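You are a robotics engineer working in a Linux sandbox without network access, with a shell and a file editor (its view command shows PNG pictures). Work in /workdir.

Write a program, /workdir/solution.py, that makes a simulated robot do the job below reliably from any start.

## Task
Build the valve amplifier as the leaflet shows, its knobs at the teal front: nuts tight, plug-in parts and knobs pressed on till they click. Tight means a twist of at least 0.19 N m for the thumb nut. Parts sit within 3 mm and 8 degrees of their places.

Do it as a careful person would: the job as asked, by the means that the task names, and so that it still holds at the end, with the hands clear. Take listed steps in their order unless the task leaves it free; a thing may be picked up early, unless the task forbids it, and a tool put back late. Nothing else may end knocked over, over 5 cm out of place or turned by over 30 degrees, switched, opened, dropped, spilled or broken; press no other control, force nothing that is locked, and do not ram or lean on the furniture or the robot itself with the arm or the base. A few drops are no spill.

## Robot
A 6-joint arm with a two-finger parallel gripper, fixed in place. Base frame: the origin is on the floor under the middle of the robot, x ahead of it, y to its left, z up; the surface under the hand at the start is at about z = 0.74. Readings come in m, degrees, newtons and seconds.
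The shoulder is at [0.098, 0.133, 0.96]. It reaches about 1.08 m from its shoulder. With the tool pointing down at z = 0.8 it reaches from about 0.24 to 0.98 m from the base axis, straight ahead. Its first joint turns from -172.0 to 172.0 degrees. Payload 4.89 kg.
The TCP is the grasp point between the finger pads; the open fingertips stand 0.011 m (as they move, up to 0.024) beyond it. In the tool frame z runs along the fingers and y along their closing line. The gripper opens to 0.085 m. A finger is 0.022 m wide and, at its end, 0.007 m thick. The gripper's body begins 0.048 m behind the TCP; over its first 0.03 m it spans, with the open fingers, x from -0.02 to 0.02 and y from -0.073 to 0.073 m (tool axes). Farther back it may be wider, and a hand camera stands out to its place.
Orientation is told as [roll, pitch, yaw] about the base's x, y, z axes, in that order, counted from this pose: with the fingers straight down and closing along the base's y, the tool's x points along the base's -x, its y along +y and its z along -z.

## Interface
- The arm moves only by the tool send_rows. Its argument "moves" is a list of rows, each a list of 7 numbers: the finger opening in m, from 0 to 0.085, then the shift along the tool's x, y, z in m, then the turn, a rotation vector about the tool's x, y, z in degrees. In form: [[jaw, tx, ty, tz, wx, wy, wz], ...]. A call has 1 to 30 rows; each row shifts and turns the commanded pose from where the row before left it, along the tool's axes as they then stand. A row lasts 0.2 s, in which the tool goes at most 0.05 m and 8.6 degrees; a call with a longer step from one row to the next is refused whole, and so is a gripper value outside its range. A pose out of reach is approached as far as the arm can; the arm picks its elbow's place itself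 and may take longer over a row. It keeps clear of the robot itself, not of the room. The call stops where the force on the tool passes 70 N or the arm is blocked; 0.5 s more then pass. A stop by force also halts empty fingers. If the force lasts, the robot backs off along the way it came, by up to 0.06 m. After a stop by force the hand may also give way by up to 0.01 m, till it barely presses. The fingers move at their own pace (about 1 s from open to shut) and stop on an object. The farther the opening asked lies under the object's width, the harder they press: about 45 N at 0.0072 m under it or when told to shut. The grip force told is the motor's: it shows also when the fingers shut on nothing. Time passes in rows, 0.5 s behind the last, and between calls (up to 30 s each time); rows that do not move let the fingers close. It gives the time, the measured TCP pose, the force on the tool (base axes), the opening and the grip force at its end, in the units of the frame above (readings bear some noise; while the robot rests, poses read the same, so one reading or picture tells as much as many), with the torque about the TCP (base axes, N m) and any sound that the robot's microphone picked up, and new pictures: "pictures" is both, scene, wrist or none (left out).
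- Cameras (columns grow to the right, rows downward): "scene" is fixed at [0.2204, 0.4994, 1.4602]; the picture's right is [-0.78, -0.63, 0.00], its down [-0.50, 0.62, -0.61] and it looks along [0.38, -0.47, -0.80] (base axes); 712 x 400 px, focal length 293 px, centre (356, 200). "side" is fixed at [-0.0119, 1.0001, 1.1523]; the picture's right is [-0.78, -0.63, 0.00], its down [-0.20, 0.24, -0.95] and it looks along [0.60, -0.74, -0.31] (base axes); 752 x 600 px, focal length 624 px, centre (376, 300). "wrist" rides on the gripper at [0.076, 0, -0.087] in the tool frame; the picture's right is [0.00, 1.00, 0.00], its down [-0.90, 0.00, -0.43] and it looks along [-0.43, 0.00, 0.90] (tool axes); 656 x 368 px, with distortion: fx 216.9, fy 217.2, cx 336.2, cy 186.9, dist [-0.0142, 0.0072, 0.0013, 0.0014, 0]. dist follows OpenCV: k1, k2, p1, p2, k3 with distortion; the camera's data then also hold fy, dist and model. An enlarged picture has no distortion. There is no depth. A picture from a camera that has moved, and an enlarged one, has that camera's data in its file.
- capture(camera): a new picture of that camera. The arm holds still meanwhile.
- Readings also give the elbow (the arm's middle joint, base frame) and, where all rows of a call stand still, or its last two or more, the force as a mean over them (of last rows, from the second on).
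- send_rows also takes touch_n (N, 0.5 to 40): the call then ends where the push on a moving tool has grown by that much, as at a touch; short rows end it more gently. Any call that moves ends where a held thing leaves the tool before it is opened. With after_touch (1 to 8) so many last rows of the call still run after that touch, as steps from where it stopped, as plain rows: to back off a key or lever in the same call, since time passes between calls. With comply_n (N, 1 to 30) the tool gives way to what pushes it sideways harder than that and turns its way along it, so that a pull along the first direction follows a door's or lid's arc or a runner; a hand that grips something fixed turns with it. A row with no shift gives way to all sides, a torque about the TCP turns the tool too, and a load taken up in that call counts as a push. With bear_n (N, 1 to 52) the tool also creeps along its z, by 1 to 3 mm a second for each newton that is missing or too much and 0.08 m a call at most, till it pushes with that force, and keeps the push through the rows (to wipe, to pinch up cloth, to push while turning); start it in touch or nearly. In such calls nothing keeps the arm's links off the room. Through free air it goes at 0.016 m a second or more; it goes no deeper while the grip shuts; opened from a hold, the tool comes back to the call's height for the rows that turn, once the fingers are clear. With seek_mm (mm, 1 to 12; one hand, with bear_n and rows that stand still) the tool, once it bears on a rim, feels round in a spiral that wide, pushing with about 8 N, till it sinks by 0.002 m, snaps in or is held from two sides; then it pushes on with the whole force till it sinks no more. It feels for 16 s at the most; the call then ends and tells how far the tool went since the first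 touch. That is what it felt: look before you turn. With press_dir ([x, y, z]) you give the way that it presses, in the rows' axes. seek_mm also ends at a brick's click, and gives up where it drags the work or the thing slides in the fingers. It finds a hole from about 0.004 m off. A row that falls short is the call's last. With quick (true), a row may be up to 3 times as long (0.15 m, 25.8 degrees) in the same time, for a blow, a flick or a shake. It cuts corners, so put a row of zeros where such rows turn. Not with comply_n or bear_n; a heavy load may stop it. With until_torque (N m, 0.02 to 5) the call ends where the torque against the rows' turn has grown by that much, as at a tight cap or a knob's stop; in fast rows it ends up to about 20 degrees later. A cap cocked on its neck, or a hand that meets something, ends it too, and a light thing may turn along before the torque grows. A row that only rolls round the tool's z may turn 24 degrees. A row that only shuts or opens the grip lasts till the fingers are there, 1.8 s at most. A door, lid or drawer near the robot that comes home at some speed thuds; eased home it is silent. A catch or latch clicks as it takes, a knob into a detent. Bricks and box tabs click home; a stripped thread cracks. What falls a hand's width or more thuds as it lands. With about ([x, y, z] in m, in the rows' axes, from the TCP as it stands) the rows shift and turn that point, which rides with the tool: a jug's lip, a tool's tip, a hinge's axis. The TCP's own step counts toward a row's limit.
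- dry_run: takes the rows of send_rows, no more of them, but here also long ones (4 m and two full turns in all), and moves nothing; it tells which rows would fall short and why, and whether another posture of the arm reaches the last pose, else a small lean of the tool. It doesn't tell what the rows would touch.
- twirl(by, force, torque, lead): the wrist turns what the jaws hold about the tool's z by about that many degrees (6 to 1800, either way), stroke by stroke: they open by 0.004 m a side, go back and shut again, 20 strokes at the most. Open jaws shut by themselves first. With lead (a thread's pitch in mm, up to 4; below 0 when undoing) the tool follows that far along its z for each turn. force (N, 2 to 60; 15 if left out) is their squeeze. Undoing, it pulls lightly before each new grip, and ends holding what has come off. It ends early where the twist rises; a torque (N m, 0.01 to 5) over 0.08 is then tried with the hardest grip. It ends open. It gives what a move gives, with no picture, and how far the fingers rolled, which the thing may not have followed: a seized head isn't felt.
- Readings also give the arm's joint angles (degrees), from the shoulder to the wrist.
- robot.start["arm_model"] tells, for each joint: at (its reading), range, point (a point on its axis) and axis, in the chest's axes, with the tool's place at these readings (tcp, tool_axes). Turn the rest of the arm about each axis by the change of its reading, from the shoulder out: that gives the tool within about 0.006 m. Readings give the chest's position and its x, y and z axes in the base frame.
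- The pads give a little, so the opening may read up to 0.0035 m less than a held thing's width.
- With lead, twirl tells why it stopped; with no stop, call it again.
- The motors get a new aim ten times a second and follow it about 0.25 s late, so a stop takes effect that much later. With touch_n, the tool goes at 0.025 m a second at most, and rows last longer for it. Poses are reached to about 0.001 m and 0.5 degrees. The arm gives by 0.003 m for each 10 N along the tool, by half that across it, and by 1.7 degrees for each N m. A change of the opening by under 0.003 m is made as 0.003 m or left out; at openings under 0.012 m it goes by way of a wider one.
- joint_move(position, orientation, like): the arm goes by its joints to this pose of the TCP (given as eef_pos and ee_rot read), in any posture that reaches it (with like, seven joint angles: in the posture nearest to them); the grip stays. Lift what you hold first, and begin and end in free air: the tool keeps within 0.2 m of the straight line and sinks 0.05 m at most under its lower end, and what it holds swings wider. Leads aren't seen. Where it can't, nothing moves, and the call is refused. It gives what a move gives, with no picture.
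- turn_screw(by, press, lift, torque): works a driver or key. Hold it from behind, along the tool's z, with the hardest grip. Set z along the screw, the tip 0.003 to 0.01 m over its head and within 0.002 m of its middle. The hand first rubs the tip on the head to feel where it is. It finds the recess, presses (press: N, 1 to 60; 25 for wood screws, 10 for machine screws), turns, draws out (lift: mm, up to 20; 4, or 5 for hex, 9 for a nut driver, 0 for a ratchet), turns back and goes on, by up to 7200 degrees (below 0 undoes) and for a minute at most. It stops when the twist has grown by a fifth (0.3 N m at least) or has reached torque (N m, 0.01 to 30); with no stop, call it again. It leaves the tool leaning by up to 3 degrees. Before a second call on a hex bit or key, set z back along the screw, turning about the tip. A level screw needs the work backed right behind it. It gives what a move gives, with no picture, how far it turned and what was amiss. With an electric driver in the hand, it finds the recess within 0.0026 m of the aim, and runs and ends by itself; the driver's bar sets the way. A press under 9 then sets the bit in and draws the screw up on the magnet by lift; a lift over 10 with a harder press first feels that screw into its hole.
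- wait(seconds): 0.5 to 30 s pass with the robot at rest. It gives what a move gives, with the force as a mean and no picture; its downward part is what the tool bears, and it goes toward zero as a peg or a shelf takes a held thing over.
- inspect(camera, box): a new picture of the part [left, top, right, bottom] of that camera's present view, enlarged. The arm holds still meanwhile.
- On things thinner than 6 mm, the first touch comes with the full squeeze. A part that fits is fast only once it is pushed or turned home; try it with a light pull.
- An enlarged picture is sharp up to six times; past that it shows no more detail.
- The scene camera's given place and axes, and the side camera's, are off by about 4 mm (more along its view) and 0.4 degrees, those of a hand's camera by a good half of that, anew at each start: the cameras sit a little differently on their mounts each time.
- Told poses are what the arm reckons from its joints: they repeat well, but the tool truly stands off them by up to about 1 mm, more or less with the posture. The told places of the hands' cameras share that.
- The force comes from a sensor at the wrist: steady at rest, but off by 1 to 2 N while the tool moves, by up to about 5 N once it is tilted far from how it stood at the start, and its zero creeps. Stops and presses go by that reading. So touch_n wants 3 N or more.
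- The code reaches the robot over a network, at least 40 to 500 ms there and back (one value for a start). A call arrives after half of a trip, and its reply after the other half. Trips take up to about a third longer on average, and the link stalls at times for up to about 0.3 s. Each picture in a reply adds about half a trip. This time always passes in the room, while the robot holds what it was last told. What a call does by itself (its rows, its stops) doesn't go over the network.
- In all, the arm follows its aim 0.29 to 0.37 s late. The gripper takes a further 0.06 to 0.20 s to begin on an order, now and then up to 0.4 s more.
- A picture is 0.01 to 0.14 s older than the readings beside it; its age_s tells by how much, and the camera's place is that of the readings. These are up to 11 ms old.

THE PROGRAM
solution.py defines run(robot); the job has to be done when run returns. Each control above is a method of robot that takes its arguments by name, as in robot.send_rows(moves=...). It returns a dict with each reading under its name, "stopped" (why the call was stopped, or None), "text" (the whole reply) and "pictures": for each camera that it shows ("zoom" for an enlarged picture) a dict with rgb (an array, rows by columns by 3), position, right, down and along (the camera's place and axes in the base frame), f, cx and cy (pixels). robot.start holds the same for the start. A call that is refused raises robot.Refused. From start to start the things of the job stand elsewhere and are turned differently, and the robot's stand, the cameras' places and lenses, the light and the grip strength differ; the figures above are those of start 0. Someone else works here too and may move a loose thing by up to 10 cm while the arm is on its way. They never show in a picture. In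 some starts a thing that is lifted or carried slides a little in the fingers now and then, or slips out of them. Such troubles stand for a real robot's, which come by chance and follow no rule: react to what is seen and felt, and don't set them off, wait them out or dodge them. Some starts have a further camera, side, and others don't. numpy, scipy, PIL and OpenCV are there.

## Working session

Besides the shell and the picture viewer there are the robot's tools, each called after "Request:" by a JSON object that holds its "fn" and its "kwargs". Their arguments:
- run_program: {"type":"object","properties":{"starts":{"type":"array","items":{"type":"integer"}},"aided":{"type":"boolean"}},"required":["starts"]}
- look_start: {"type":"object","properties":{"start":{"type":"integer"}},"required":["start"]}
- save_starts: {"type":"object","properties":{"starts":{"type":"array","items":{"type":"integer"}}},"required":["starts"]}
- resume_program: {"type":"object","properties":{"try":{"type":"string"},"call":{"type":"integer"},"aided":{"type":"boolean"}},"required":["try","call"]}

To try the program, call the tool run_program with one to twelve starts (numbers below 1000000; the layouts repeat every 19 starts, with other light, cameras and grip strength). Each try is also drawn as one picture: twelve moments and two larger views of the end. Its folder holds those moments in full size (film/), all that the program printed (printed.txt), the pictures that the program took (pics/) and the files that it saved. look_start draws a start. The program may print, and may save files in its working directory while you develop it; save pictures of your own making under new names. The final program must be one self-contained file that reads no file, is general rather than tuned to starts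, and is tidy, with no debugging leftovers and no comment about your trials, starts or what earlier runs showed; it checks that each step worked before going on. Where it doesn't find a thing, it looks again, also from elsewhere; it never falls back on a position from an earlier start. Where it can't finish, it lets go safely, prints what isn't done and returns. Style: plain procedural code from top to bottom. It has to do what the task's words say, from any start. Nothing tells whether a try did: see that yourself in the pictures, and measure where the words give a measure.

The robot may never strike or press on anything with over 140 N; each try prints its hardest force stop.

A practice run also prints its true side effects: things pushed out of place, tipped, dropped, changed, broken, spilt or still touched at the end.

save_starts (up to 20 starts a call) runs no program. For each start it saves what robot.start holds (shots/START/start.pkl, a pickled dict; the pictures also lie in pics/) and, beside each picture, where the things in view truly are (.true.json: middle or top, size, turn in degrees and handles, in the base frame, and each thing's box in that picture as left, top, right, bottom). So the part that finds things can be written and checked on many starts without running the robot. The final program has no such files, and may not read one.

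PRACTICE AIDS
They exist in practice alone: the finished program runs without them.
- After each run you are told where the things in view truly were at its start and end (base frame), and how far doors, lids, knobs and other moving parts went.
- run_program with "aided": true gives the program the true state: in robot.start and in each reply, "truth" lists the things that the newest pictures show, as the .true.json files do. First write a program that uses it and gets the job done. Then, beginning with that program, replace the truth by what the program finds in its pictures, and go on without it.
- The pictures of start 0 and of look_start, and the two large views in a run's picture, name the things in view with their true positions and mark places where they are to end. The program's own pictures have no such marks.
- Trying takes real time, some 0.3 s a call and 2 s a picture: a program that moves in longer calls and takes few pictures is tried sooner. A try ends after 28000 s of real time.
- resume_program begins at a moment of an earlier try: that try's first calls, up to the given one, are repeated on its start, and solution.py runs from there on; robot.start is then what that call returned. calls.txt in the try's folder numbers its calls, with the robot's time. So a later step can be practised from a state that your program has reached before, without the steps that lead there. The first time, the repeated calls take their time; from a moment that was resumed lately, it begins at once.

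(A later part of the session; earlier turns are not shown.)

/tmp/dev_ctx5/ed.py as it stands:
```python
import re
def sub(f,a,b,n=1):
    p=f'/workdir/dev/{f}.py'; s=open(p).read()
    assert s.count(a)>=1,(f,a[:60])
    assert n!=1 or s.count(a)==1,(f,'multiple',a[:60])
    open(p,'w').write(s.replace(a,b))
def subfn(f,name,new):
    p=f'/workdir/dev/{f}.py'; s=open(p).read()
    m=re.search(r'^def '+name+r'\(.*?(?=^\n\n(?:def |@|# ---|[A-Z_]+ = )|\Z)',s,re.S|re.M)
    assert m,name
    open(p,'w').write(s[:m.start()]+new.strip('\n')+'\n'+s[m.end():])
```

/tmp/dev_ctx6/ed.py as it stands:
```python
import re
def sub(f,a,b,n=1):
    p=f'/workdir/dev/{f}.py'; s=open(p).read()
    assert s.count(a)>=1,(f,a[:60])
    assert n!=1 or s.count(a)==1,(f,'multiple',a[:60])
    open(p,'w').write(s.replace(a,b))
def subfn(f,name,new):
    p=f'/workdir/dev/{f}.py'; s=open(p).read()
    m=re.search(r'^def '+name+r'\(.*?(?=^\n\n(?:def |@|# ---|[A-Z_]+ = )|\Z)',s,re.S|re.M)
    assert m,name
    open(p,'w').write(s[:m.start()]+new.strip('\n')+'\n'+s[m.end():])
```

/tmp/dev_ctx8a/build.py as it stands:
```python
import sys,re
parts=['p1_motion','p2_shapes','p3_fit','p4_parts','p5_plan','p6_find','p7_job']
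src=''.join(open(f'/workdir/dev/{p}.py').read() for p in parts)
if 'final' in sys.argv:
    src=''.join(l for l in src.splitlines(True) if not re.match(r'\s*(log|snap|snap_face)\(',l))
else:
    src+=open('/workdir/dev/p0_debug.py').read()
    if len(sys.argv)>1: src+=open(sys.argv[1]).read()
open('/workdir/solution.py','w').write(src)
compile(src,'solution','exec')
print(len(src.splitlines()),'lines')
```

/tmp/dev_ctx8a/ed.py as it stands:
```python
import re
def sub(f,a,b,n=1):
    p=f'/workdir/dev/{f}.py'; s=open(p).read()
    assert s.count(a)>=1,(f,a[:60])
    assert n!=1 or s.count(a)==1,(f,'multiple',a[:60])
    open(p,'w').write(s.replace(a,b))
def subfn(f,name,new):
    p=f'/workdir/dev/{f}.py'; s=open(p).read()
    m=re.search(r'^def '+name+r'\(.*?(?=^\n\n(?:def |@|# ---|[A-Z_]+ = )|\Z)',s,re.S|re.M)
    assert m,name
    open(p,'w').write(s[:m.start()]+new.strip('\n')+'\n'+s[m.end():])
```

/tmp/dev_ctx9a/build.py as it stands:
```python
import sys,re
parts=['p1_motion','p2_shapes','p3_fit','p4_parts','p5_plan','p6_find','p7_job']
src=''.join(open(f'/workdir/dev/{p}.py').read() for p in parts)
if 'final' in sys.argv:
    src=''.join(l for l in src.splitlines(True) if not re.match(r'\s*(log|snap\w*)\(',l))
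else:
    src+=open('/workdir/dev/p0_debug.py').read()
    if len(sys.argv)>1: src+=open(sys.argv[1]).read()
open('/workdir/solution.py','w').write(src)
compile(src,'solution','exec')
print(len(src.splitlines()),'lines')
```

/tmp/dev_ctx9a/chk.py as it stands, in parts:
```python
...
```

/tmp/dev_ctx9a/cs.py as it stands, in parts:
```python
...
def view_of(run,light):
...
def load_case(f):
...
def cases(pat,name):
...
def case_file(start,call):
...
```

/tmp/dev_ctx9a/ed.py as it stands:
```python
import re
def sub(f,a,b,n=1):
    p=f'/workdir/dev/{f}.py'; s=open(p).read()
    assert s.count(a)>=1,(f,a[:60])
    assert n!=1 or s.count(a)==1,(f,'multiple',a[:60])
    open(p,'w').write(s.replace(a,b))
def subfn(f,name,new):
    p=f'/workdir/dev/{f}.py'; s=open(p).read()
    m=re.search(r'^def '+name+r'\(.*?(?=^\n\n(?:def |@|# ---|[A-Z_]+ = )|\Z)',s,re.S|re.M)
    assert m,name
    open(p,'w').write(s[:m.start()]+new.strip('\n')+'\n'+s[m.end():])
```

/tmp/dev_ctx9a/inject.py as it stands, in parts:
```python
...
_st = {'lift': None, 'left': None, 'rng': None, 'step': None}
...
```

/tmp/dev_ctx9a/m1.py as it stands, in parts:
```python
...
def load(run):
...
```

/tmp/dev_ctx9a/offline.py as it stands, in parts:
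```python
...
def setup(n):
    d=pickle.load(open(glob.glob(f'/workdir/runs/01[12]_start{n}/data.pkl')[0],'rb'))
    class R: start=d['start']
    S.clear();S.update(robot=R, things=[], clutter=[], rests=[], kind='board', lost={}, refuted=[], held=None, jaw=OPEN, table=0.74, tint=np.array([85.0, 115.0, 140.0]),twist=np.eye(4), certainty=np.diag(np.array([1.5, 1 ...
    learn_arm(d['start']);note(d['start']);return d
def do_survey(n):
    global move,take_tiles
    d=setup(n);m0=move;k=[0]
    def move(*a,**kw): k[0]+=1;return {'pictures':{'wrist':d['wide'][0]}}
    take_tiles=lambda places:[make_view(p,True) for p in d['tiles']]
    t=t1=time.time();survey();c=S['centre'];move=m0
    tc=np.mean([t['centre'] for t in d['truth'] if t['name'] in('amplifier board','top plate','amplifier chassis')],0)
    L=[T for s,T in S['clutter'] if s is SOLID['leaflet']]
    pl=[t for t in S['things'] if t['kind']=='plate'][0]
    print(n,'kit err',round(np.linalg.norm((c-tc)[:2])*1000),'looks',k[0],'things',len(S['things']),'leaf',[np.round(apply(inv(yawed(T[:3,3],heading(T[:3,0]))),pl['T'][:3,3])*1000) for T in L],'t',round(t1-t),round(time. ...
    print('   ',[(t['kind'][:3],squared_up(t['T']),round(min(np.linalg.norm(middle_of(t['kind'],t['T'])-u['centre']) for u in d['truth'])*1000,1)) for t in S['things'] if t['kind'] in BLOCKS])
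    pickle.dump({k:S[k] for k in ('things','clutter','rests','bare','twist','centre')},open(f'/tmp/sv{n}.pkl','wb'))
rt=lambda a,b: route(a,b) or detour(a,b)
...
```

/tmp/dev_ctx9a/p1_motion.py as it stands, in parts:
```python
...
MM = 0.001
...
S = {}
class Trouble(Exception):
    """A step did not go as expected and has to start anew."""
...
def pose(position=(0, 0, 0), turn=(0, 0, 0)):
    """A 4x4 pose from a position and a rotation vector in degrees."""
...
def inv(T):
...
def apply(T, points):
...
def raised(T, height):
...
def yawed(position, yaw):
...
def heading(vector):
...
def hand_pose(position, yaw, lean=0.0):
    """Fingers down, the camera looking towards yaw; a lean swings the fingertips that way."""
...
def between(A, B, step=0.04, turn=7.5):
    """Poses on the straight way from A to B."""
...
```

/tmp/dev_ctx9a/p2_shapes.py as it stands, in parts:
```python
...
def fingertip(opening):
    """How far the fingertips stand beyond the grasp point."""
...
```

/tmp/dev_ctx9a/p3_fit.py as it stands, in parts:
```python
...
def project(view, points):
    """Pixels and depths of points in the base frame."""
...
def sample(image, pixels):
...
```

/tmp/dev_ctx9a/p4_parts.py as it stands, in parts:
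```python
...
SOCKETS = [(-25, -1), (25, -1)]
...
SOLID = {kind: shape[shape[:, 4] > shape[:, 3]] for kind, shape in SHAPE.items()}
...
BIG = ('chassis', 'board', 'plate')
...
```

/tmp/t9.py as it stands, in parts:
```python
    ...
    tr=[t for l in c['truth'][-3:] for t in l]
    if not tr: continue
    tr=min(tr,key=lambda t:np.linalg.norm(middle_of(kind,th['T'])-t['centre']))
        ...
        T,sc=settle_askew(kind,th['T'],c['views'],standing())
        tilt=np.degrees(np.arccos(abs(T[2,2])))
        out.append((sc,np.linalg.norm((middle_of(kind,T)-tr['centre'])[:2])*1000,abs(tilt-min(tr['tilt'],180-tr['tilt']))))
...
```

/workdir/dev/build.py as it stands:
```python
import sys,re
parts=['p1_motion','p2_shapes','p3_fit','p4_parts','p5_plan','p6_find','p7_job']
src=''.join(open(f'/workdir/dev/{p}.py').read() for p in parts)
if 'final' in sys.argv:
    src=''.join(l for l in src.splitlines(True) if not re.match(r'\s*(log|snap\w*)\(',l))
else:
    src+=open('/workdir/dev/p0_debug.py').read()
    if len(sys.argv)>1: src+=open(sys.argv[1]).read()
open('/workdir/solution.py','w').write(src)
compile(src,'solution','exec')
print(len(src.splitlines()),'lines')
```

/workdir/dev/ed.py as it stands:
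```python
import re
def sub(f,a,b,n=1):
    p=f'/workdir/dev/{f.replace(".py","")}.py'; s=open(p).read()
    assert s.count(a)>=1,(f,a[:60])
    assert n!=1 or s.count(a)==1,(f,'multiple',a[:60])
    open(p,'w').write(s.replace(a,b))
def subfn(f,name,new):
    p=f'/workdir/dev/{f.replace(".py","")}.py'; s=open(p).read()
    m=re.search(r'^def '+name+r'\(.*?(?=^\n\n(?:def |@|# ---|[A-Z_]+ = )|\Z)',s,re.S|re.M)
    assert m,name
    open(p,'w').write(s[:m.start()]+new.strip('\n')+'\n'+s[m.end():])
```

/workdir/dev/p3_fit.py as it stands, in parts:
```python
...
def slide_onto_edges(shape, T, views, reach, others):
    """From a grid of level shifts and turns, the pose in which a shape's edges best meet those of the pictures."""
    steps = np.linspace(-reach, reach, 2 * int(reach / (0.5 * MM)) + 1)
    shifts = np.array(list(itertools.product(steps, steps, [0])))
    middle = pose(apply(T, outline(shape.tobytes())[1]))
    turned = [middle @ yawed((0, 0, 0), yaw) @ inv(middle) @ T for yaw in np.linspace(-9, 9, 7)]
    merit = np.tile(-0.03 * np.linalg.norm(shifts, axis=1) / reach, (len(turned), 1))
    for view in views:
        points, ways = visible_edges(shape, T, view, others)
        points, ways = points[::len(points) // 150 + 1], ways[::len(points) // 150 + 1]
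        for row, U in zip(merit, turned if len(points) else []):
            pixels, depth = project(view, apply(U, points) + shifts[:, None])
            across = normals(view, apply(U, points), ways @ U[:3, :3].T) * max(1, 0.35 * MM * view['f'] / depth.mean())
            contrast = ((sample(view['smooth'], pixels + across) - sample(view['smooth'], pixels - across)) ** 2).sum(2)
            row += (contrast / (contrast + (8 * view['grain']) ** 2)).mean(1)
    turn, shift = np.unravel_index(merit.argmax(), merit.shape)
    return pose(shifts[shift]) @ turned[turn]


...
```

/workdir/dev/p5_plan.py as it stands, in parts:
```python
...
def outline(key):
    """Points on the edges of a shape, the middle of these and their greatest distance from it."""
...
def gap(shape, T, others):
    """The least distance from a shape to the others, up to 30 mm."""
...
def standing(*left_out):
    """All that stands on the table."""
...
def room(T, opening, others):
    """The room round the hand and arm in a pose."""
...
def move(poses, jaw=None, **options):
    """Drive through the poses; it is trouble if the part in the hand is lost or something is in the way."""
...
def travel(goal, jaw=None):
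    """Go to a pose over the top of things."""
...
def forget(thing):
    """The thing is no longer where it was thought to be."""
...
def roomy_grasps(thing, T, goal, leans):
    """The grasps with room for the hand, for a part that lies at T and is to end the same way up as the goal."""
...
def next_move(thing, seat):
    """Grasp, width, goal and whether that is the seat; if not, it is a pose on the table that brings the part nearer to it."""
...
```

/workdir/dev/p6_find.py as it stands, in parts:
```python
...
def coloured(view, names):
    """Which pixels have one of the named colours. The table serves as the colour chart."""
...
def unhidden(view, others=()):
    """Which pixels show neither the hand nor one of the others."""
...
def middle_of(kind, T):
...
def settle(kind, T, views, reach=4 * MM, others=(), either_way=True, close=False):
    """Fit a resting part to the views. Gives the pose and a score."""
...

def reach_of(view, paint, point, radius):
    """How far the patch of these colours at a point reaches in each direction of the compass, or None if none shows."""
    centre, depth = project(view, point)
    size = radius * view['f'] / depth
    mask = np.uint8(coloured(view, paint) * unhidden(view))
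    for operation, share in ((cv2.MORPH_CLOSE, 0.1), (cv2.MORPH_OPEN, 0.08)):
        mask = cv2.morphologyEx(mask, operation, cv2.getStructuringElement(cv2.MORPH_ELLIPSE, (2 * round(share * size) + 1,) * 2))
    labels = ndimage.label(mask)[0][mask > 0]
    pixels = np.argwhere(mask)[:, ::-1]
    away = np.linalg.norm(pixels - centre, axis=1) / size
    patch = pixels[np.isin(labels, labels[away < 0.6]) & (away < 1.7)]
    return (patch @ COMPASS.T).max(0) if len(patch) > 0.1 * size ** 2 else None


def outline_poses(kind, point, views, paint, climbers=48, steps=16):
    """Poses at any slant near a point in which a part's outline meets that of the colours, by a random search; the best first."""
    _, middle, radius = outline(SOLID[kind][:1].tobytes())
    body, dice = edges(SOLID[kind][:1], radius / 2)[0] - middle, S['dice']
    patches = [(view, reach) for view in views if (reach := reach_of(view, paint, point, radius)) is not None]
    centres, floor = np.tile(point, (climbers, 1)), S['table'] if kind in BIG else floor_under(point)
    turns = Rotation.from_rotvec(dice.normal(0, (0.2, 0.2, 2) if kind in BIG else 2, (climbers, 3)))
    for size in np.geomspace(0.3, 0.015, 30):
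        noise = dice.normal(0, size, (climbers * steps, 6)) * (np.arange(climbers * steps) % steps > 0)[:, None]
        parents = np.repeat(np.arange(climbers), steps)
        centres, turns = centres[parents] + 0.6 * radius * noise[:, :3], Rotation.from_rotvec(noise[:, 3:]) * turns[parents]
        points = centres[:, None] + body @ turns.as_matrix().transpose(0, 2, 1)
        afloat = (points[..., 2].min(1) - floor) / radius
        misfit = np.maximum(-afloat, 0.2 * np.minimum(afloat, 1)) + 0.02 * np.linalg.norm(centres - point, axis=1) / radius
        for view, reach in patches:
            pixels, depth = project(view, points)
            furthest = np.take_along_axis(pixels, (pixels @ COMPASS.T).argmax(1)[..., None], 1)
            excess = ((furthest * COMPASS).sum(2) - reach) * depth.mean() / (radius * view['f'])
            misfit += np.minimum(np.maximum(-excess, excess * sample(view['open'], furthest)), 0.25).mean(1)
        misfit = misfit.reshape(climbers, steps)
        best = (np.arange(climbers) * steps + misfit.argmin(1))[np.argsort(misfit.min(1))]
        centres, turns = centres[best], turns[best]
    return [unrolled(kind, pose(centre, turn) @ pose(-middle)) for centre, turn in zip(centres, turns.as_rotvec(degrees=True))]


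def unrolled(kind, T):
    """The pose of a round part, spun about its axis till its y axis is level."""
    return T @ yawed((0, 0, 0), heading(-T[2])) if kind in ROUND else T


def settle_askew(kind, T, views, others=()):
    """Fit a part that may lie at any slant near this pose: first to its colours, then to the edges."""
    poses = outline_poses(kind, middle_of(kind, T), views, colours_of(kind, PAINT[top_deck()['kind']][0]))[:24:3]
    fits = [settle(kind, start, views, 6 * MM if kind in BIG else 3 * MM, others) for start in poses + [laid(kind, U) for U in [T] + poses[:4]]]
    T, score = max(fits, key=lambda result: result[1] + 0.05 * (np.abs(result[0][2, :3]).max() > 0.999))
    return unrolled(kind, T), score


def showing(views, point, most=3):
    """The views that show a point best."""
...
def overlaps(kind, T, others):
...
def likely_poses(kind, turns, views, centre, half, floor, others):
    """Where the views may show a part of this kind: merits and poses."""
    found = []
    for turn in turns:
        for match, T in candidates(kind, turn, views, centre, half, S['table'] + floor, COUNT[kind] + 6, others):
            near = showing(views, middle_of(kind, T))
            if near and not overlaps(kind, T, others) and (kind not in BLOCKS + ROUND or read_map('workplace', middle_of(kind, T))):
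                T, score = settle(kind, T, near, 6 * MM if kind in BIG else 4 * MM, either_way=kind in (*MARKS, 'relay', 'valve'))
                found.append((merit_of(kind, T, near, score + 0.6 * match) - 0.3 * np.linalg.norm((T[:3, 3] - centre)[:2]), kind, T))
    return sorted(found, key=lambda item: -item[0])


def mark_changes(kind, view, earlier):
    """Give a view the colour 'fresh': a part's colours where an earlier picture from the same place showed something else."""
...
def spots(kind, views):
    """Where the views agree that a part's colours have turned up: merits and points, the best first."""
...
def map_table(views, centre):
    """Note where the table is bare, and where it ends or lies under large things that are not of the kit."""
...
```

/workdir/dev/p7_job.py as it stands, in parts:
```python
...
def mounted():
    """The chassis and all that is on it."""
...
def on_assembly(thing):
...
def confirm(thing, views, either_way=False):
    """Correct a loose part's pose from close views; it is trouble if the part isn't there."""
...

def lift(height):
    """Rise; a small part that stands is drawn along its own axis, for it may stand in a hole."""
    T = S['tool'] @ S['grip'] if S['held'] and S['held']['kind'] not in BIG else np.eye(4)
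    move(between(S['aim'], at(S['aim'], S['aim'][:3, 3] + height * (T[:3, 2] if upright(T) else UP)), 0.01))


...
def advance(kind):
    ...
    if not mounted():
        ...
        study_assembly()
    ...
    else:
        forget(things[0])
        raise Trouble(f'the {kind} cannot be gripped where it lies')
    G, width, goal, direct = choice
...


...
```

```bash
cd /workdir; ls runs/034*/case*confirm.pkl | wc -l; sed -i 's/^pickle.dump(res.*$//; s/^    res.append((f\[23:-12\],kind,tr\[.tilt.\],out))/&; pickle.dump(res,open(f"\/tmp\/t9_{sys.argv[1]}.pkl","wb"))/; s/np.arccos(abs(T\[2,2\]))/np.arccos(min(1,abs(T[2,2])))/; s/if not tr: continue/if not tr or kind in BIG: continue/' /tmp/t9.py; export OMP_NUM_THREADS=1 OPENBLAS_NUM_THREADS=1; nohup python3 /tmp/t9.py 0 > /tmp/t9_0.log 2>&1 &
cd /workdir; OMP_NUM_THREADS=1 OPENBLAS_NUM_THREADS=1 nohup python3 /tmp/t9.py 1 > /tmp/t9_1.log 2>&1 & sleep 1; echo started
```

```text
244
started
```

```bash
cd /workdir; python3 - <<'E'
exec(open('/workdir/dev/ed.py').read())
s=open('/workdir/dev/p5_plan.py').read()
s+='''

def plan_drag(thing):
    """How to draw a small part to where it can be gripped: the pose of the shut hand on its top and the shift, or None."""
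    kind, T, others, options = thing['kind'], thing['T'], standing(thing), []
    top = apply(T, outline(SOLID[kind].tobytes())[0])[:, 2].max()
    for way in COMPASS if kind not in BIG else ():
        hands = [hand_pose((*middle_of(kind, T)[:2], top + fingertip(0)), heading(way) + turn)
                 for turn in sorted(range(-180, 180, 30), key=lambda turn: abs(np.sin(np.radians(turn))))]
        for length in np.arange(0, 25, 6) * MM:
            shift = pose((*(length * way), 0))
            hands = [hand for hand in hands if room(shift @ hand, 0, others) > MM]
            if not hands or gap(SOLID[kind], raised(shift @ T, 6 * MM), others) < -1.5 * MM:
                break
            if length:
                free = max((free for _, _, free in roomy_grasps(thing, shift @ T, T, (0, -30, 30))), default=0)
                options.append((free + length * (0.1 + 0.1 * S['doubt'] * S['dice'].random()), hands[0], shift))
    return max(options, key=lambda option: option[0])[1:] if options else None
'''
open('/workdir/dev/p5_plan.py','w').write(s)
sub('p7_job',"def lift(height):",'''def drag(thing):
    """Press on a part that is hemmed in, with the fingers shut, and draw it to where there is more room."""
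    S['cramped'] = False
    choice = plan_drag(thing)
    if choice:
        hand, shift = choice
        log('drag', thing['kind'], hand, shift)
        travel(raised(hand, 0.04), 0)
        if move(between(S['aim'], raised(hand, -8 * MM), 2 * MM), touch_n=4)['stopped']:
            move([raised(S['aim'], -1.5 * MM)])
            log('pressing', inv(hand) @ S['tool'], S['reply']['contact_force'])
            move(between(S['aim'], shift @ S['aim'], 2 * MM), touch_n=10)
            log('dragged', inv(hand) @ S['tool'], S['reply']['contact_force'])
        lift(0.05)
    forget(thing)


def lift(height):''')
sub('p7_job',"""        forget(things[0])
        raise Trouble(f'the {kind} cannot be gripped where it lies')""","""        drag(things[0])
        raise Trouble(f'the {kind} could not be gripped where it lay')""")
sub('p6_find',"def settle_askew(",'''def in_sockets(point):
    """The poses near a point of a valve that has fallen into a free socket: upright, or leaning on the rim of the plate's hole."""
    valves = [(SOLID['valve'], thing['T']) for thing in mounted() if thing['kind'] == 'valve']
    pivots = [S['chassis'] @ pose(np.array([x, y, 50]) * MM) for x, y in SOCKETS]
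    tilts = [pose((0, 0, -17 * MM))] + [yawed((0, 0, 0), yaw) @ pose(turn=(0, 16, 0)) @ pose((0, 0, -13.5 * MM))
                                        for yaw in range(0, 360, 15)]
    return [pivot @ tilt for pivot in pivots for tilt in tilts
            if np.linalg.norm((pivot[:3, 3] - point)[:2]) < 0.04 and not overlaps('valve', pivot, valves)]


def settle_askew(''')
sub('p6_find',"""    T, score = max(fits, key=lambda result: result[1] + 0.05""","""    fits += [settle(kind, start, views, 1.5 * MM, others, False) for start in in_sockets(middle_of(kind, T)) if kind == 'valve']
    T, score = max(fits, key=lambda result: result[1] + 0.05""")
E
cat > /tmp/t10.py <<'E'
exec(open('/workdir/dev/cs.py').read())
import time
snap_case=lambda *a:None
log=lambda *a:print('  ',a[0],[x for x in a[1:3]])
for s,call in ((114,356),(115,914),(129,1572),(125,1164),(125,1187),(127,871)):
    c=load_case(case_file(s,call)); th=c['thing']
    th=[t for t in S['things'] if np.allclose(t['T'],th['T'])][0]
    confirm(th,c['views'],True)
    print(s,middle_of(th['kind'],th['T']),th['T'][:3,2])
    S['cramped']=False;t0=time.time()
    if th['kind']=='valve':
        S['corner'],S['bare']=S['bare']
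        for S['cramped'] in (False,True):
            ch=next_move(th,S['chassis']@S['seat']); print(None if ch is None else (ch[0][:3,2],ch[3],room(th['T']@ch[0],ch[1]+.01,standing(th))))
            if ch: break
        continue
    ch=plan_drag(th)
    print(time.time()-t0, None if ch is None else (heading(ch[0][:3,0]),(inv(S['chassis'])[:3,:3]@ch[1][:3,3])*1000,apply(inv(S['chassis']),middle_of(th['kind'],th['T']))*1000, max((f for _,_,f in roomy_grasps(th,ch[1]@th['T'],th['T'],(0,-30,30))),default=0)))
E
OMP_NUM_THREADS=1 python3 /tmp/t10.py
```

```text
   confirm ['relay', np.float32(0.79282933)]
114 [0.568 0.325 0.784] [0.003 0.294 0.956]
3.3119964599609375 (np.float64(149.99999999999997), array([-11.953, -20.811,  -0.   ]), array([-48.947,   4.478,  43.974]), np.float64(0.002768081484242687))Traceback (most recent call last):
  File "/tmp/t10.py", line 7, in <module>
    th=[t for t in S['things'] if np.allclose(t['T'],th['T'])][0]
                                                     ~~^^^^^
KeyError: 'T'
```

```bash
cd /workdir; ls runs/034_start115/case_9*confirm.pkl | head -3; grep -E " c9(0[2-9]|1[0-4]) " runs/034_start115/log.txt | cut -c1-140; sed -i 's/((114,356),(115,914),/((115,937),/' /tmp/t10.py; OMP_NUM_THREADS=1 python3 /tmp/t10.py
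```

```text
runs/034_start115/case_937_confirm.pkl
runs/034_start115/case_960_confirm.pkl
runs/034_start115/case_983_confirm.pkl
  1925 c902 DONE sleeve
  1950 c914 confirm sleeve 0.72 1 [0.26 -0.32 -1.22] [-0.87 -0.50 0.0050]
  1950 c914 trouble the sleeve cannot be gripped where it lies
   confirm ['sleeve', np.float32(0.73453593)]
115 [ 0.605 -0.554  0.748] [ 0.871  0.491 -0.034]
4.640609502792358 (np.float64(89.99999999999999), array([ 19.96 , -13.326,  -0.   ]), array([ 49.004, -80.565,   8.433]), np.float64(0.005586631225817091))
   askew [np.float32(0.4608187), np.float32(0.70752496)]
   confirm ['knob', np.float32(0.70752496)]
129 [0.582 0.447 0.812] [ 0.017  0.008 -1.   ]
1.0093903541564941 None
   askew [np.float32(0.30896226), np.float32(0.6888894)]
   confirm ['valve', np.float32(0.6888894)]
125 [0.422 0.498 0.811] [ 0.129 -0.257  0.958]
(array([ 0.183, -0.183, -0.966]), False, np.float64(0.009506817019497429))
   askew [np.float32(0.31832653), np.float32(0.7017531)]
   confirm ['valve', np.float32(0.7017531)]
125 [0.421 0.497 0.81 ] [ 0.167 -0.229  0.959]
(array([ 0.,  0., -1.]), False, np.float64(0.007342023838591248))
   askew [np.float32(0.39394438), np.float32(0.72568524)]
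   confirm ['valve', np.float32(0.72568524)]
127 [ 0.454 -0.593  0.809] [-0.206  0.171  0.964]
(array([ 0.224, -0.129, -0.966]), False, np.float64(0.010512159389009786))
```

```bash
cd /workdir; python3 - <<'E'
exec(open('/workdir/dev/ed.py').read())
sub('p5_plan',"""    top = apply(T, outline(SOLID[kind].tobytes())[0])[:, 2].max()
    for way in COMPASS if kind not in BIG else ():
        hands = [hand_pose((*middle_of(kind, T)[:2], top + fingertip(0)), heading(way) + turn)
                 for turn in sorted(range(-180, 180, 30), key=lambda turn: abs(np.sin(np.radians(turn))))]
        for length""","""    top = apply(T, outline(SOLID[kind].tobytes())[0])[:, 2].max() + fingertip(0)
    places = middle_of(kind, T)[:2] + np.vstack([(0, 0), 4 * MM * COMPASS[::2]])
    for way in COMPASS if kind not in BIG else ():
        hands = [hand_pose((*place, top), heading(way) + turn) for place in places for turn in (0, 180, 30, 150, -30, -150, 90, -90)]
        for length""")
E
sed -i 's/((115,937),.*))/((114,356),(115,937),(129,1572))/' /tmp/t10.py; OMP_NUM_THREADS=1 python3 /tmp/t10.py; python3 - <<'E'
import pickle,numpy as np
r=pickle.load(open('/tmp/t9_0.pkl','rb'))+pickle.load(open('/tmp/t9_1.pkl','rb'))
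for k in sorted(set(x[1] for x in r)):
    a=np.array([x[3] for x in r if x[1]==k]); print(k,len(a),a[:,:,0].mean(0).round(2),((a[:,:,1]<2.5)&(a[:,:,2]<8)).sum(0))
E
pgrep -f t9.py
```

```text
   confirm ['relay', np.float32(0.79282933)]
114 [0.568 0.325 0.784] [0.003 0.294 0.956]
17.799654245376587 (np.float64(149.99999999999997), array([-11.953, -20.811,  -0.   ]), array([-48.947,   4.478,  43.974]), np.float64(0.002768081484242687))
   confirm ['sleeve', np.float32(0.73453593)]
115 [ 0.605 -0.554  0.748] [ 0.871  0.491 -0.034]
12.73795747756958 (np.float64(-120.00000000000001), array([ 19.96 , -13.326,  -0.   ]), array([ 49.004, -80.565,   8.433]), np.float64(0.005586631225817091))
   askew [np.float32(0.4608187), np.float32(0.70752496)]
   confirm ['knob', np.float32(0.70752496)]
129 [0.582 0.447 0.812] [ 0.017  0.008 -1.   ]
9.813676834106445 (np.float64(89.99999999999999), array([ -1.715, -23.939,  -0.   ]), array([-1.799,  7.661, 71.482]), 0)
capacitor 3 [0.82 0.82] [3 3]
knob 1 [0.71 0.71] [1 1]
regulator 4 [0.77 0.77] [4 4]
relay 10 [0.73 0.79] [ 9 10]
sleeve 11 [0.79 0.82] [10 11]
transformer 5 [0.75 0.76] [5 5]
valve 2 [0.66 0.67] [2 2]
10657
10658
```

```bash
sleep 560; python3 - <<'E'
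import pickle,numpy as np
r=pickle.load(open('/tmp/t9_0.pkl','rb'))+pickle.load(open('/tmp/t9_1.pkl','rb'))
for k in sorted(set(x[1] for x in r)):
    a=np.array([x[3] for x in r if x[1]==k]); print(k,len(a),a[:,:,0].mean(0).round(2),((a[:,:,1]<2.5)&(a[:,:,2]<8)).sum(0))
for x in r:
    a=np.array(x[3]); ok=(a[:,1]<2.5)&(a[:,2]<8)
    if not ok.all(): print(x[:3],a.round(2).tolist())
E
pgrep -f t9.py
```

```text
capacitor 7 [0.77 0.77] [7 7]
knob 12 [0.67 0.67] [ 9 10]
regulator 21 [0.78 0.78] [20 21]
relay 19 [0.75 0.78] [17 18]
sleeve 46 [0.8 0.8] [45 46]
transformer 24 [0.73 0.74] [24 24]
valve 25 [0.47 0.59] [12 21]
('116/case_421', 'relay', 90) [[0.47, 1.47, 84.33], [0.77, 0.35, 0.34]]
('116/case_496', 'sleeve', 0) [[0.46, 13.28, 89.71], [0.84, 0.35, 0.34]]
('117/case_492', 'relay', 0) [[0.67, 0.17, 88.68], [0.68, 0.2, 88.79]]
('117/case_1007', 'valve', 0) [[0.32, 2.63, 8.6], [0.5, 0.33, 0.0]]
('117/case_1156', 'valve', 0) [[0.24, 15.08, 0.0], [0.51, 0.39, 0.4]]
('123/case_1126', 'knob', 0) [[0.54, 23.98, 87.71], [0.61, 23.86, 87.21]]
('123/case_1238', 'knob', 180) [[0.83, 3.35, 21.5], [0.82, 1.13, 0.41]]
('125/case_1164', 'valve', 17) [[0.33, 24.21, 72.49], [0.37, 10.51, 35.54]]
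('127/case_871', 'valve', 15) [[0.42, 7.28, 7.74], [0.57, 2.9, 0.55]]
('116/case_985', 'valve', 90) [[0.37, 8.87, 19.9], [0.6, 1.09, 0.87]]
('117/case_1030', 'valve', 0) [[0.22, 20.98, 90.0], [0.48, 0.4, 0.0]]
('117/case_1133', 'valve', 0) [[0.24, 15.09, 0.0], [0.51, 0.32, 0.0]]
('123/case_1215', 'knob', 180) [[0.8, 3.54, 21.42], [0.78, 3.85, 19.25]]
('125/case_1068', 'valve', 17) [[0.4, 1.4, 17.0], [0.59, 0.62, 0.96]]
('125/case_1187', 'valve', 17) [[0.33, 23.17, 70.88], [0.32, 19.96, 72.19]]
('125/case_1311', 'valve', 17) [[0.32, 23.31, 71.51], [0.42, 2.06, 3.28]]
('125/case_1435', 'valve', 17) [[0.34, 24.38, 72.97], [0.33, 3.81, 14.81]]
('127/case_328', 'regulator', 0) [[0.51, 1.31, 89.73], [0.7, 1.23, 0.74]]
('127/case_909', 'valve', 0) [[0.48, 3.19, 0.0], [0.71, 0.79, 0.34]]
('127/case_1061', 'valve', 90) [[0.36, 11.38, 0.0], [0.72, 0.73, 0.51]]
10657
10658
```

```bash
cd /workdir; pkill -f t9.py; cp dev/p6_find.py /tmp/p6_before_area.py; python3 - <<'E'
exec(open('/workdir/dev/ed.py').read())
subfn('p6_find','reach_of','''def silhouette(view, paint, point, radius):
    """A picture that is 0.5 on these colours, -0.5 off them and 0 where that can't be seen; small gaps are closed."""
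    size = min(radius, 0.025) * view['f'] / project(view, point)[1]
    disc = cv2.getStructuringElement(cv2.MORPH_ELLIPSE, (2 * round(0.1 * size) + 1,) * 2)
    mask = (cv2.morphologyEx(coloured(view, paint), cv2.MORPH_CLOSE, disc) - 0.5) * unhidden(view)
    return cv2.GaussianBlur(np.pad(mask[1:-1, 1:-1], 1), (0, 0), 0.05 * size)


def contrast(mask, pixels, margin):
    """For each group of pixels, how much more the mask holds inside their hull than just outside it."""
    hub = pixels.mean(1, keepdims=True)
    corners = np.take_along_axis(pixels, (pixels @ COMPASS.T).argmax(1)[..., None], 1) - hub
    sides = np.roll(corners, -1, 1) - corners
    rim = np.concatenate([corners + along * sides for along in (0.17, 0.5, 0.83)], 1)
    values = sum(weight * sample(mask, hub + scale * rim) for scale, weight in ((0.5, 0.5), (1 - margin, 1), (1 + margin, -1)))
    return np.average(values, 1, np.tile(np.linalg.norm(sides, axis=2) + 1e-6, 3))
''')
sub('p6_find',"    patches = [(view, reach) for view in views if (reach := reach_of(view, paint, point, radius)) is not None]\n","    masks = [silhouette(view, paint, point, radius) for view in views]\n")
sub('p6_find',"""        for view, reach in patches:
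            pixels, depth = project(view, points)
            furthest = np.take_along_axis(pixels, (pixels @ COMPASS.T).argmax(1)[..., None], 1)
            excess = ((furthest * COMPASS).sum(2) - reach) * depth.mean() / (radius * view['f'])
            misfit += np.minimum(np.maximum(-excess, excess * sample(view['open'], furthest)), 0.25).mean(1)
""","""        misfit -= sum(contrast(mask, project(view, points)[0], size + 0.02) for view, mask in zip(views, masks))
""")
sub('p3_fit',"contrast = ((sample","jump = ((sample")
sub('p3_fit',"row += (contrast / (contrast + (8","row += (jump / (jump + (8")
E
cat > /tmp/t11.py <<'E'
exec(open('/workdir/dev/cs.py').read())
import sys,re
new=outline_poses
src=open('/tmp/p6_before_area.py').read()
exec(src[src.index('def reach_of'):src.index('def unrolled')]); old=outline_poses
res=[];maps={}
for f in cases('034*','spots')[int(sys.argv[1])::3]:
    c=pickle.load(open(f,'rb')); kind=c['thing']['kind']
    tr=[t for l in c['truth'] for t in l]
    if not tr: continue
    c=load_case(f); run=c['run']
    if run not in maps:
        keep=dict(S); tiles=[view_of(run,l) for l in S['tiles']]
        S['things']=[t for t in S['tiles'][0]['stock'] if t['kind'] in (*BIG,'holder')]; S['clutter']=[]
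        map_table(tiles,S['centre']); maps[run]={k:S[k] for k in('corner','bare','workplace')}; S.update(keep)
    S.update(maps[run])
    views=[mark_changes(kind,v,view_of(run,l['earlier'])) for v,l in zip(c['views'],c['light'])]
    found=spots(kind,views)
    if not found: continue
    place=found[0][1]; t=min(tr,key=lambda t:np.linalg.norm(place-t['centre']))
    e=np.linalg.norm((place-t['centre'])[:2])*1000
    out=[np.linalg.norm(middle_of(kind,fn(kind,place,showing(views,place,6),'fresh')[0])-t['centre'])*1000 for fn in (old,new)]
    res.append((f[23:-10],kind,round(found[0][0],2),round(found[1][0],2) if len(found)>1 else 0,round(e),np.round(out)))
    pickle.dump(res,open(f'/tmp/t11_{sys.argv[1]}.pkl','wb'))
E
export OMP_NUM_THREADS=1 OPENBLAS_NUM_THREADS=1; (timeout 560 python3 /tmp/t11.py 0 & timeout 560 python3 /tmp/t11.py 1; wait); python3 - <<'E'
import pickle,numpy as np
r=pickle.load(open('/tmp/t11_0.pkl','rb'))+pickle.load(open('/tmp/t11_1.pkl','rb'))
for k in sorted(set(x[1] for x in r)):
    a=np.array([x[5] for x in r if x[1]==k and x[4]<40]); print(k,len(a),np.median(a,0),a.max(0))
print([x[:5] for x in r if x[4]>=40])
E
```

```text
board 2 [8.  1.5] [8. 2.]
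capacitor 6 [1. 2.] [3. 4.]
knob 11 [6. 5.] [63. 63.]
plate 5 [12.  3.] [27.  4.]
regulator 10 [2. 2.] [9. 3.]
relay 9 [6. 3.] [11.  7.]
sleeve 25 [2. 2.] [46. 47.]
transformer 7 [2. 2.] [3. 3.]
valve 21 [21.  4.] [29. 20.]
[('115/case_216', 'transformer', np.float64(0.43), np.float64(0.3), 833), ('115/case_1060', 'sleeve', np.float64(0.6), np.float64(0.44), 534), ('115/case_1149', 'sleeve', np.float64(0.6), np.float64(0.44), 534), ('116/case_79', 'board', np.float64(0.59), np.float64(0.57), 45), ('116/case_1125', 'knob', np.float64(0.74), np.float64(0.27), 199), ('120/case_1126', 'knob', np.float64(0.56), np.float64(0.17), 121), ('123/case_1047', 'knob', np.float64(0.5), np.float64(0.49), 536), ('129/case_574', 'sleeve', np.float64(0.56), np.float64(0.55), 208), ('129/case_1370', 'knob', np.float64(0.53), np.float64(0.23), 82), ('129/case_1478', 'knob', np.float64(0.29), np.float64(0.28), 520), ('129/case_1534', 'knob', np.float64(0.19), np.float64(0.19), 305), ('131/case_77', 'board', np.float64(0.67), 0, 40), ('115/case_237', 'transformer', np.float64(0.42), np.float64(0.31), 833), ('115/case_1081', 'sleeve', np.float64(0.6), np.float64(0.44), 534), ('115/case_1172', 'sleeve', np.float64(0.62), np.float64(0.24), 573), ('117/case_79', 'board', np.float64(0.56), np.float64(0.55), 50), ('117/case_1355', 'knob', np.float64(0.76), np.float64(0.25), 234), ('120/case_1182', 'knob', np.float64(0.5), np.float64(0.16), 127), ('129/case_829', 'sleeve', np.float64(0.55), np.float64(0.55), 129), ('129/case_1393', 'knob', np.float64(0.54), np.float64(0.17), 82), ('129/case_1495', 'knob', np.float64(0.22), np.float64(0.19), 335)]
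```

```bash
cd /workdir; F='s/.size.: \[[^]]*\], //; s/.centre.://; s/, .foot_top_z.*//'; grep -E " c(55[0-9]|5[67][0-9]|58[0-9]|8[0-3][0-9]|13[5-9][0-9]|14[0-5][0-9]) " runs/034_start129/log.txt | grep -E "INJ|spots|trouble|truth|DONE|heard|confirm" | sed "$F" | cut -c8-150 | head -50
```

```text
c557 confirm sleeve 0.30 0.00 [-4.39 -0.18 0.0000] [0.0000 -0.0000 1.00]
c557 trouble the sleeve is not where it was
c574 spots sleeve [[0.63 [153.72 728.77 802.27]] [0.56 [561.72 644.77 832.27]] [0.55 [405.72 504.77 748.27]]]
c574   truth [-257.04 226.53 55.47] { [0.411, 0.501, 0.747], 'yaw': 52.0, 'tilt': 90
c576 confirm sleeve 0.96 1 [0.55 -1.04 0.0000] [-0.0000 0.0000 1.00]
c581 INJECTED sleeve <79.0 -101.1 117.4|0.0 -0.0 86.1>
c583 trouble the sleeve slipped out of the fingers
c800 DONE sleeve
c812 confirm sleeve 0.12 1 [-1.75 -5.41 -1.02] [-0.21 0.48 -0.85]
c812 trouble the sleeve is not where it was
c829 spots sleeve [[0.55 [561.72 644.77 832.27]] [0.55 [413.72 498.77 748.27]] [0.46 [559.72 670.77 772.27]]]
c829   truth [-55.25 116.96 50.37] { [0.617, 0.528, 0.782], 'yaw': 70.0, 'tilt': 0
c835 confirm sleeve 0.14 0.10 [6.05 -6.22 0.27] [0.13 0.25 -0.96]
c835 trouble the sleeve is not where it was
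c1353 confirm knob 0.20 0.00 [6.37 2.52 0.0000] [-0.0000 0.0000 1.00]
c1353 trouble the knob is not where it was
c1370 spots knob [[0.65 [129.72 734.77 748.27]] [0.53 [569.72 672.77 748.27]] [0.37 [1297.72 368.77 790.27]]]
c1370   truth [-400.96 252.69 -59.81] { [0.533, 0.478, 0.812], 'yaw': -75.0, 'tilt': 0
c1376 confirm knob 0.26 1 [-17.71 -4.13 0.29] [0.99 0.0109 0.16]
c1376 trouble the knob is not where it was
c1393 spots knob [[0.60 [153.72 726.77 802.27]] [0.54 [569.72 672.77 748.27]] [0.27 [1291.72 366.77 790.27]]]
c1393   truth [-379.50 248.37 -9.28] { [0.533, 0.478, 0.812], 'yaw': -75.0, 'tilt': 0
c1399 confirm knob 0.80 1 [0.38 1.32 -1.32] [0.0015 -0.0057 1.00]
c1402 confirm knob 0.89 1 [-0.04 -0.19 0.0000] [0.0015 -0.0057 1.00]
c1407 INJECTED knob <-130.6 26.6 144.3|0.0 -0.0 85.9>
c1408    ! send_rows {'heard': 'thud', 'stopped': 'the held thing left the tool'}
c1409 trouble the knob slipped out of the fingers
c1426 spots knob [[0.76 [597.72 594.77 754.27]] [0.48 [567.72 672.77 748.27]] [0.23 [867.72 376.77 748.27]]]
c1426   truth [-32.47 76.16 0.52] { [0.599, 0.595, 0.748], 'yaw': -120.0, 'tilt': 0
c1432 confirm knob 0.72 1 [0.20 0.62 0.0000] [-0.0000 -0.0000 1.00]
c1434 confirm knob 0.84 1 [0.18 0.03 0.0000] [0.0000 0.0000 1.00]
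c1446    ! send_rows {'heard': 'snap'}
c1449 DONE knob
```

```bash
cd /workdir; python3 - <<'E'
exec(open('/workdir/dev/ed.py').read())
sub('offline',"surveys=0,","surveys=0, tiles=[], sights=[],")
sub('offline',"'bare','twist'","'bare','corner','workplace','twist'")
s=open('/workdir/dev/inject.py').read()
s+='''_find_again, _identify = find_again, identify
def find_again(kind):
    n = len(S['things']); _find_again(kind)
    for t in S['things'][n:]: t['stray'] = True
def identify(thing):
    _identify(thing)
    key = thing['kind'], S['seat'].tobytes()
    if thing.pop('stray', 0) and thing['kind'] not in BIG and _st.get('dragged') != key and S['dice'].random() < (0.5 if on_assembly(thing) else 0.15):
        _st['dragged'] = key
        log('FORCED DRAG', thing['kind'], inv(S['chassis']) @ pose(middle_of(thing['kind'], thing['T'])), thing['T'][:3, 2])
        drag(thing)
        raise Trouble('drag')
'''
open('/workdir/dev/inject.py','w').write(s)
E
python3 dev/build.py; export OMP_NUM_THREADS=1 OPENBLAS_NUM_THREADS=1; (python3 dev/offline.py s 0 > /tmp/o0.txt 2>&1 & python3 dev/offline.py s 1 > /tmp/o1.txt 2>&1; wait); grep -v "^    " /tmp/o0.txt /tmp/o1.txt | cut -c13-120; python3 dev/chk.py
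```

```text
1886 lines
0 kit err 5 looks 1 things 22 leaf [array([ 61., -85.,  21.])] t 0 23
2 kit err 3 looks 1 things 22 leaf [array([ 79., -85.,  16.])] t 0 23
4 kit err 2 looks 1 things 22 leaf [array([ 23., -94.,  17.])] t 0 23
6 kit err 4 looks 1 things 22 leaf [array([  53., -114.,   18.])] t 0 24
8 kit err 4 looks 1 things 22 leaf [array([ 27., -95.,  17.])] t 0 24
10 kit err 2 looks 1 things 22 leaf [array([ 50., -88.,  17.])] t 0 24
12 kit err 2 looks 1 things 22 leaf [array([ 43., -92.,  17.])] t 0 23
14 kit err 4 looks 1 things 22 leaf [array([ 44., -97.,  16.])] t 0 23
16 kit err 2 looks 1 things 22 leaf [array([  38., -130.,   21.])] t 0 25
18 kit err 3 looks 1 things 22 leaf [array([ 36., -97.,  16.])] t 0 22
1 kit err 6 looks 1 things 22 leaf [array([  50., -118.,   18.])] t 0 23
3 kit err 3 looks 1 things 22 leaf [array([ -12., -108.,   16.])] t 0 24
5 kit err 3 looks 1 things 22 leaf [array([ 43., -93.,  18.])] t 0 24
7 kit err 3 looks 1 things 22 leaf [array([ 30., -89.,  12.])] t 0 22
9 kit err 1 looks 1 things 22 leaf [array([ 11., -85.,  17.])] t 0 24
11 kit err 2 looks 1 things 22 leaf [array([ 48., -83.,  19.])] t 0 23
13 kit err 2 looks 1 things 22 leaf [array([  32., -101.,   17.])] t 0 22
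15 kit err 1 looks 1 things 22 leaf [array([ 38., -81.,  15.])] t 0 23
17 kit err 4 looks 1 things 22 leaf [array([  44., -102.,   15.])] t 0 24
1 [('amplifier chassis', 5), ('radio valve', 7), ('radio valve', 6)] [] 13
7 [('amplifier board', 6), ('spacer sleeve', 5), ('transformer', 5), ('finned regulator', 7), ('can capacitor', 5), ('control knob', 6), ('control knob', 5)] [] 9
14 [('radio valve', 5)] [] 14
```

```bash
cd /workdir; export OMP_NUM_THREADS=1 OPENBLAS_NUM_THREADS=1; (timeout 550 python3 dev/offline.py p 0 0 > /tmp/o0.txt 2>&1 & timeout 550 python3 dev/offline.py p 1 0 > /tmp/o1.txt 2>&1; wait); cat /tmp/o0.txt /tmp/o1.txt | wc -l; grep -E '!!|\?|Error' /tmp/o0.txt /tmp/o1.txt | cut -c1-200; python3 dev/build.py dev/inject.py
```

```text
19
1930 lines
```

```bash
cd /workdir; ls -la solution.py; wc -l solution.py dev/*.py
```

```text
-rw-r--r-- 1 agent agent 99956 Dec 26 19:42 solution.py
  1930 solution.py
    51 dev/ba.py
    35 dev/bench.py
    11 dev/build.py
    11 dev/chk.py
    40 dev/cs.py
   171 dev/devlib.py
    16 dev/drops.py
    11 dev/ed.py
    44 dev/inject.py
    30 dev/lib0.py
    35 dev/m1.py
    11 dev/m2.py
    14 dev/m3.py
    27 dev/mock.py
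    13 dev/mont.py
    11 dev/mont2.py
    48 dev/offline.py
    21 dev/orth.py
    74 dev/p0_debug.py
   192 dev/p1_motion.py
    91 dev/p2_shapes.py
   139 dev/p3_fit.py
    75 dev/p4_parts.py
   350 dev/p5_plan.py
   410 dev/p6_find.py
   555 dev/p7_job.py
    11 dev/pp.py
    25 dev/resurvey.py
    21 dev/rv.py
    14 dev/shp.py
    19 dev/survey_collect.py
    18 dev/sv.py
  4524 total
```

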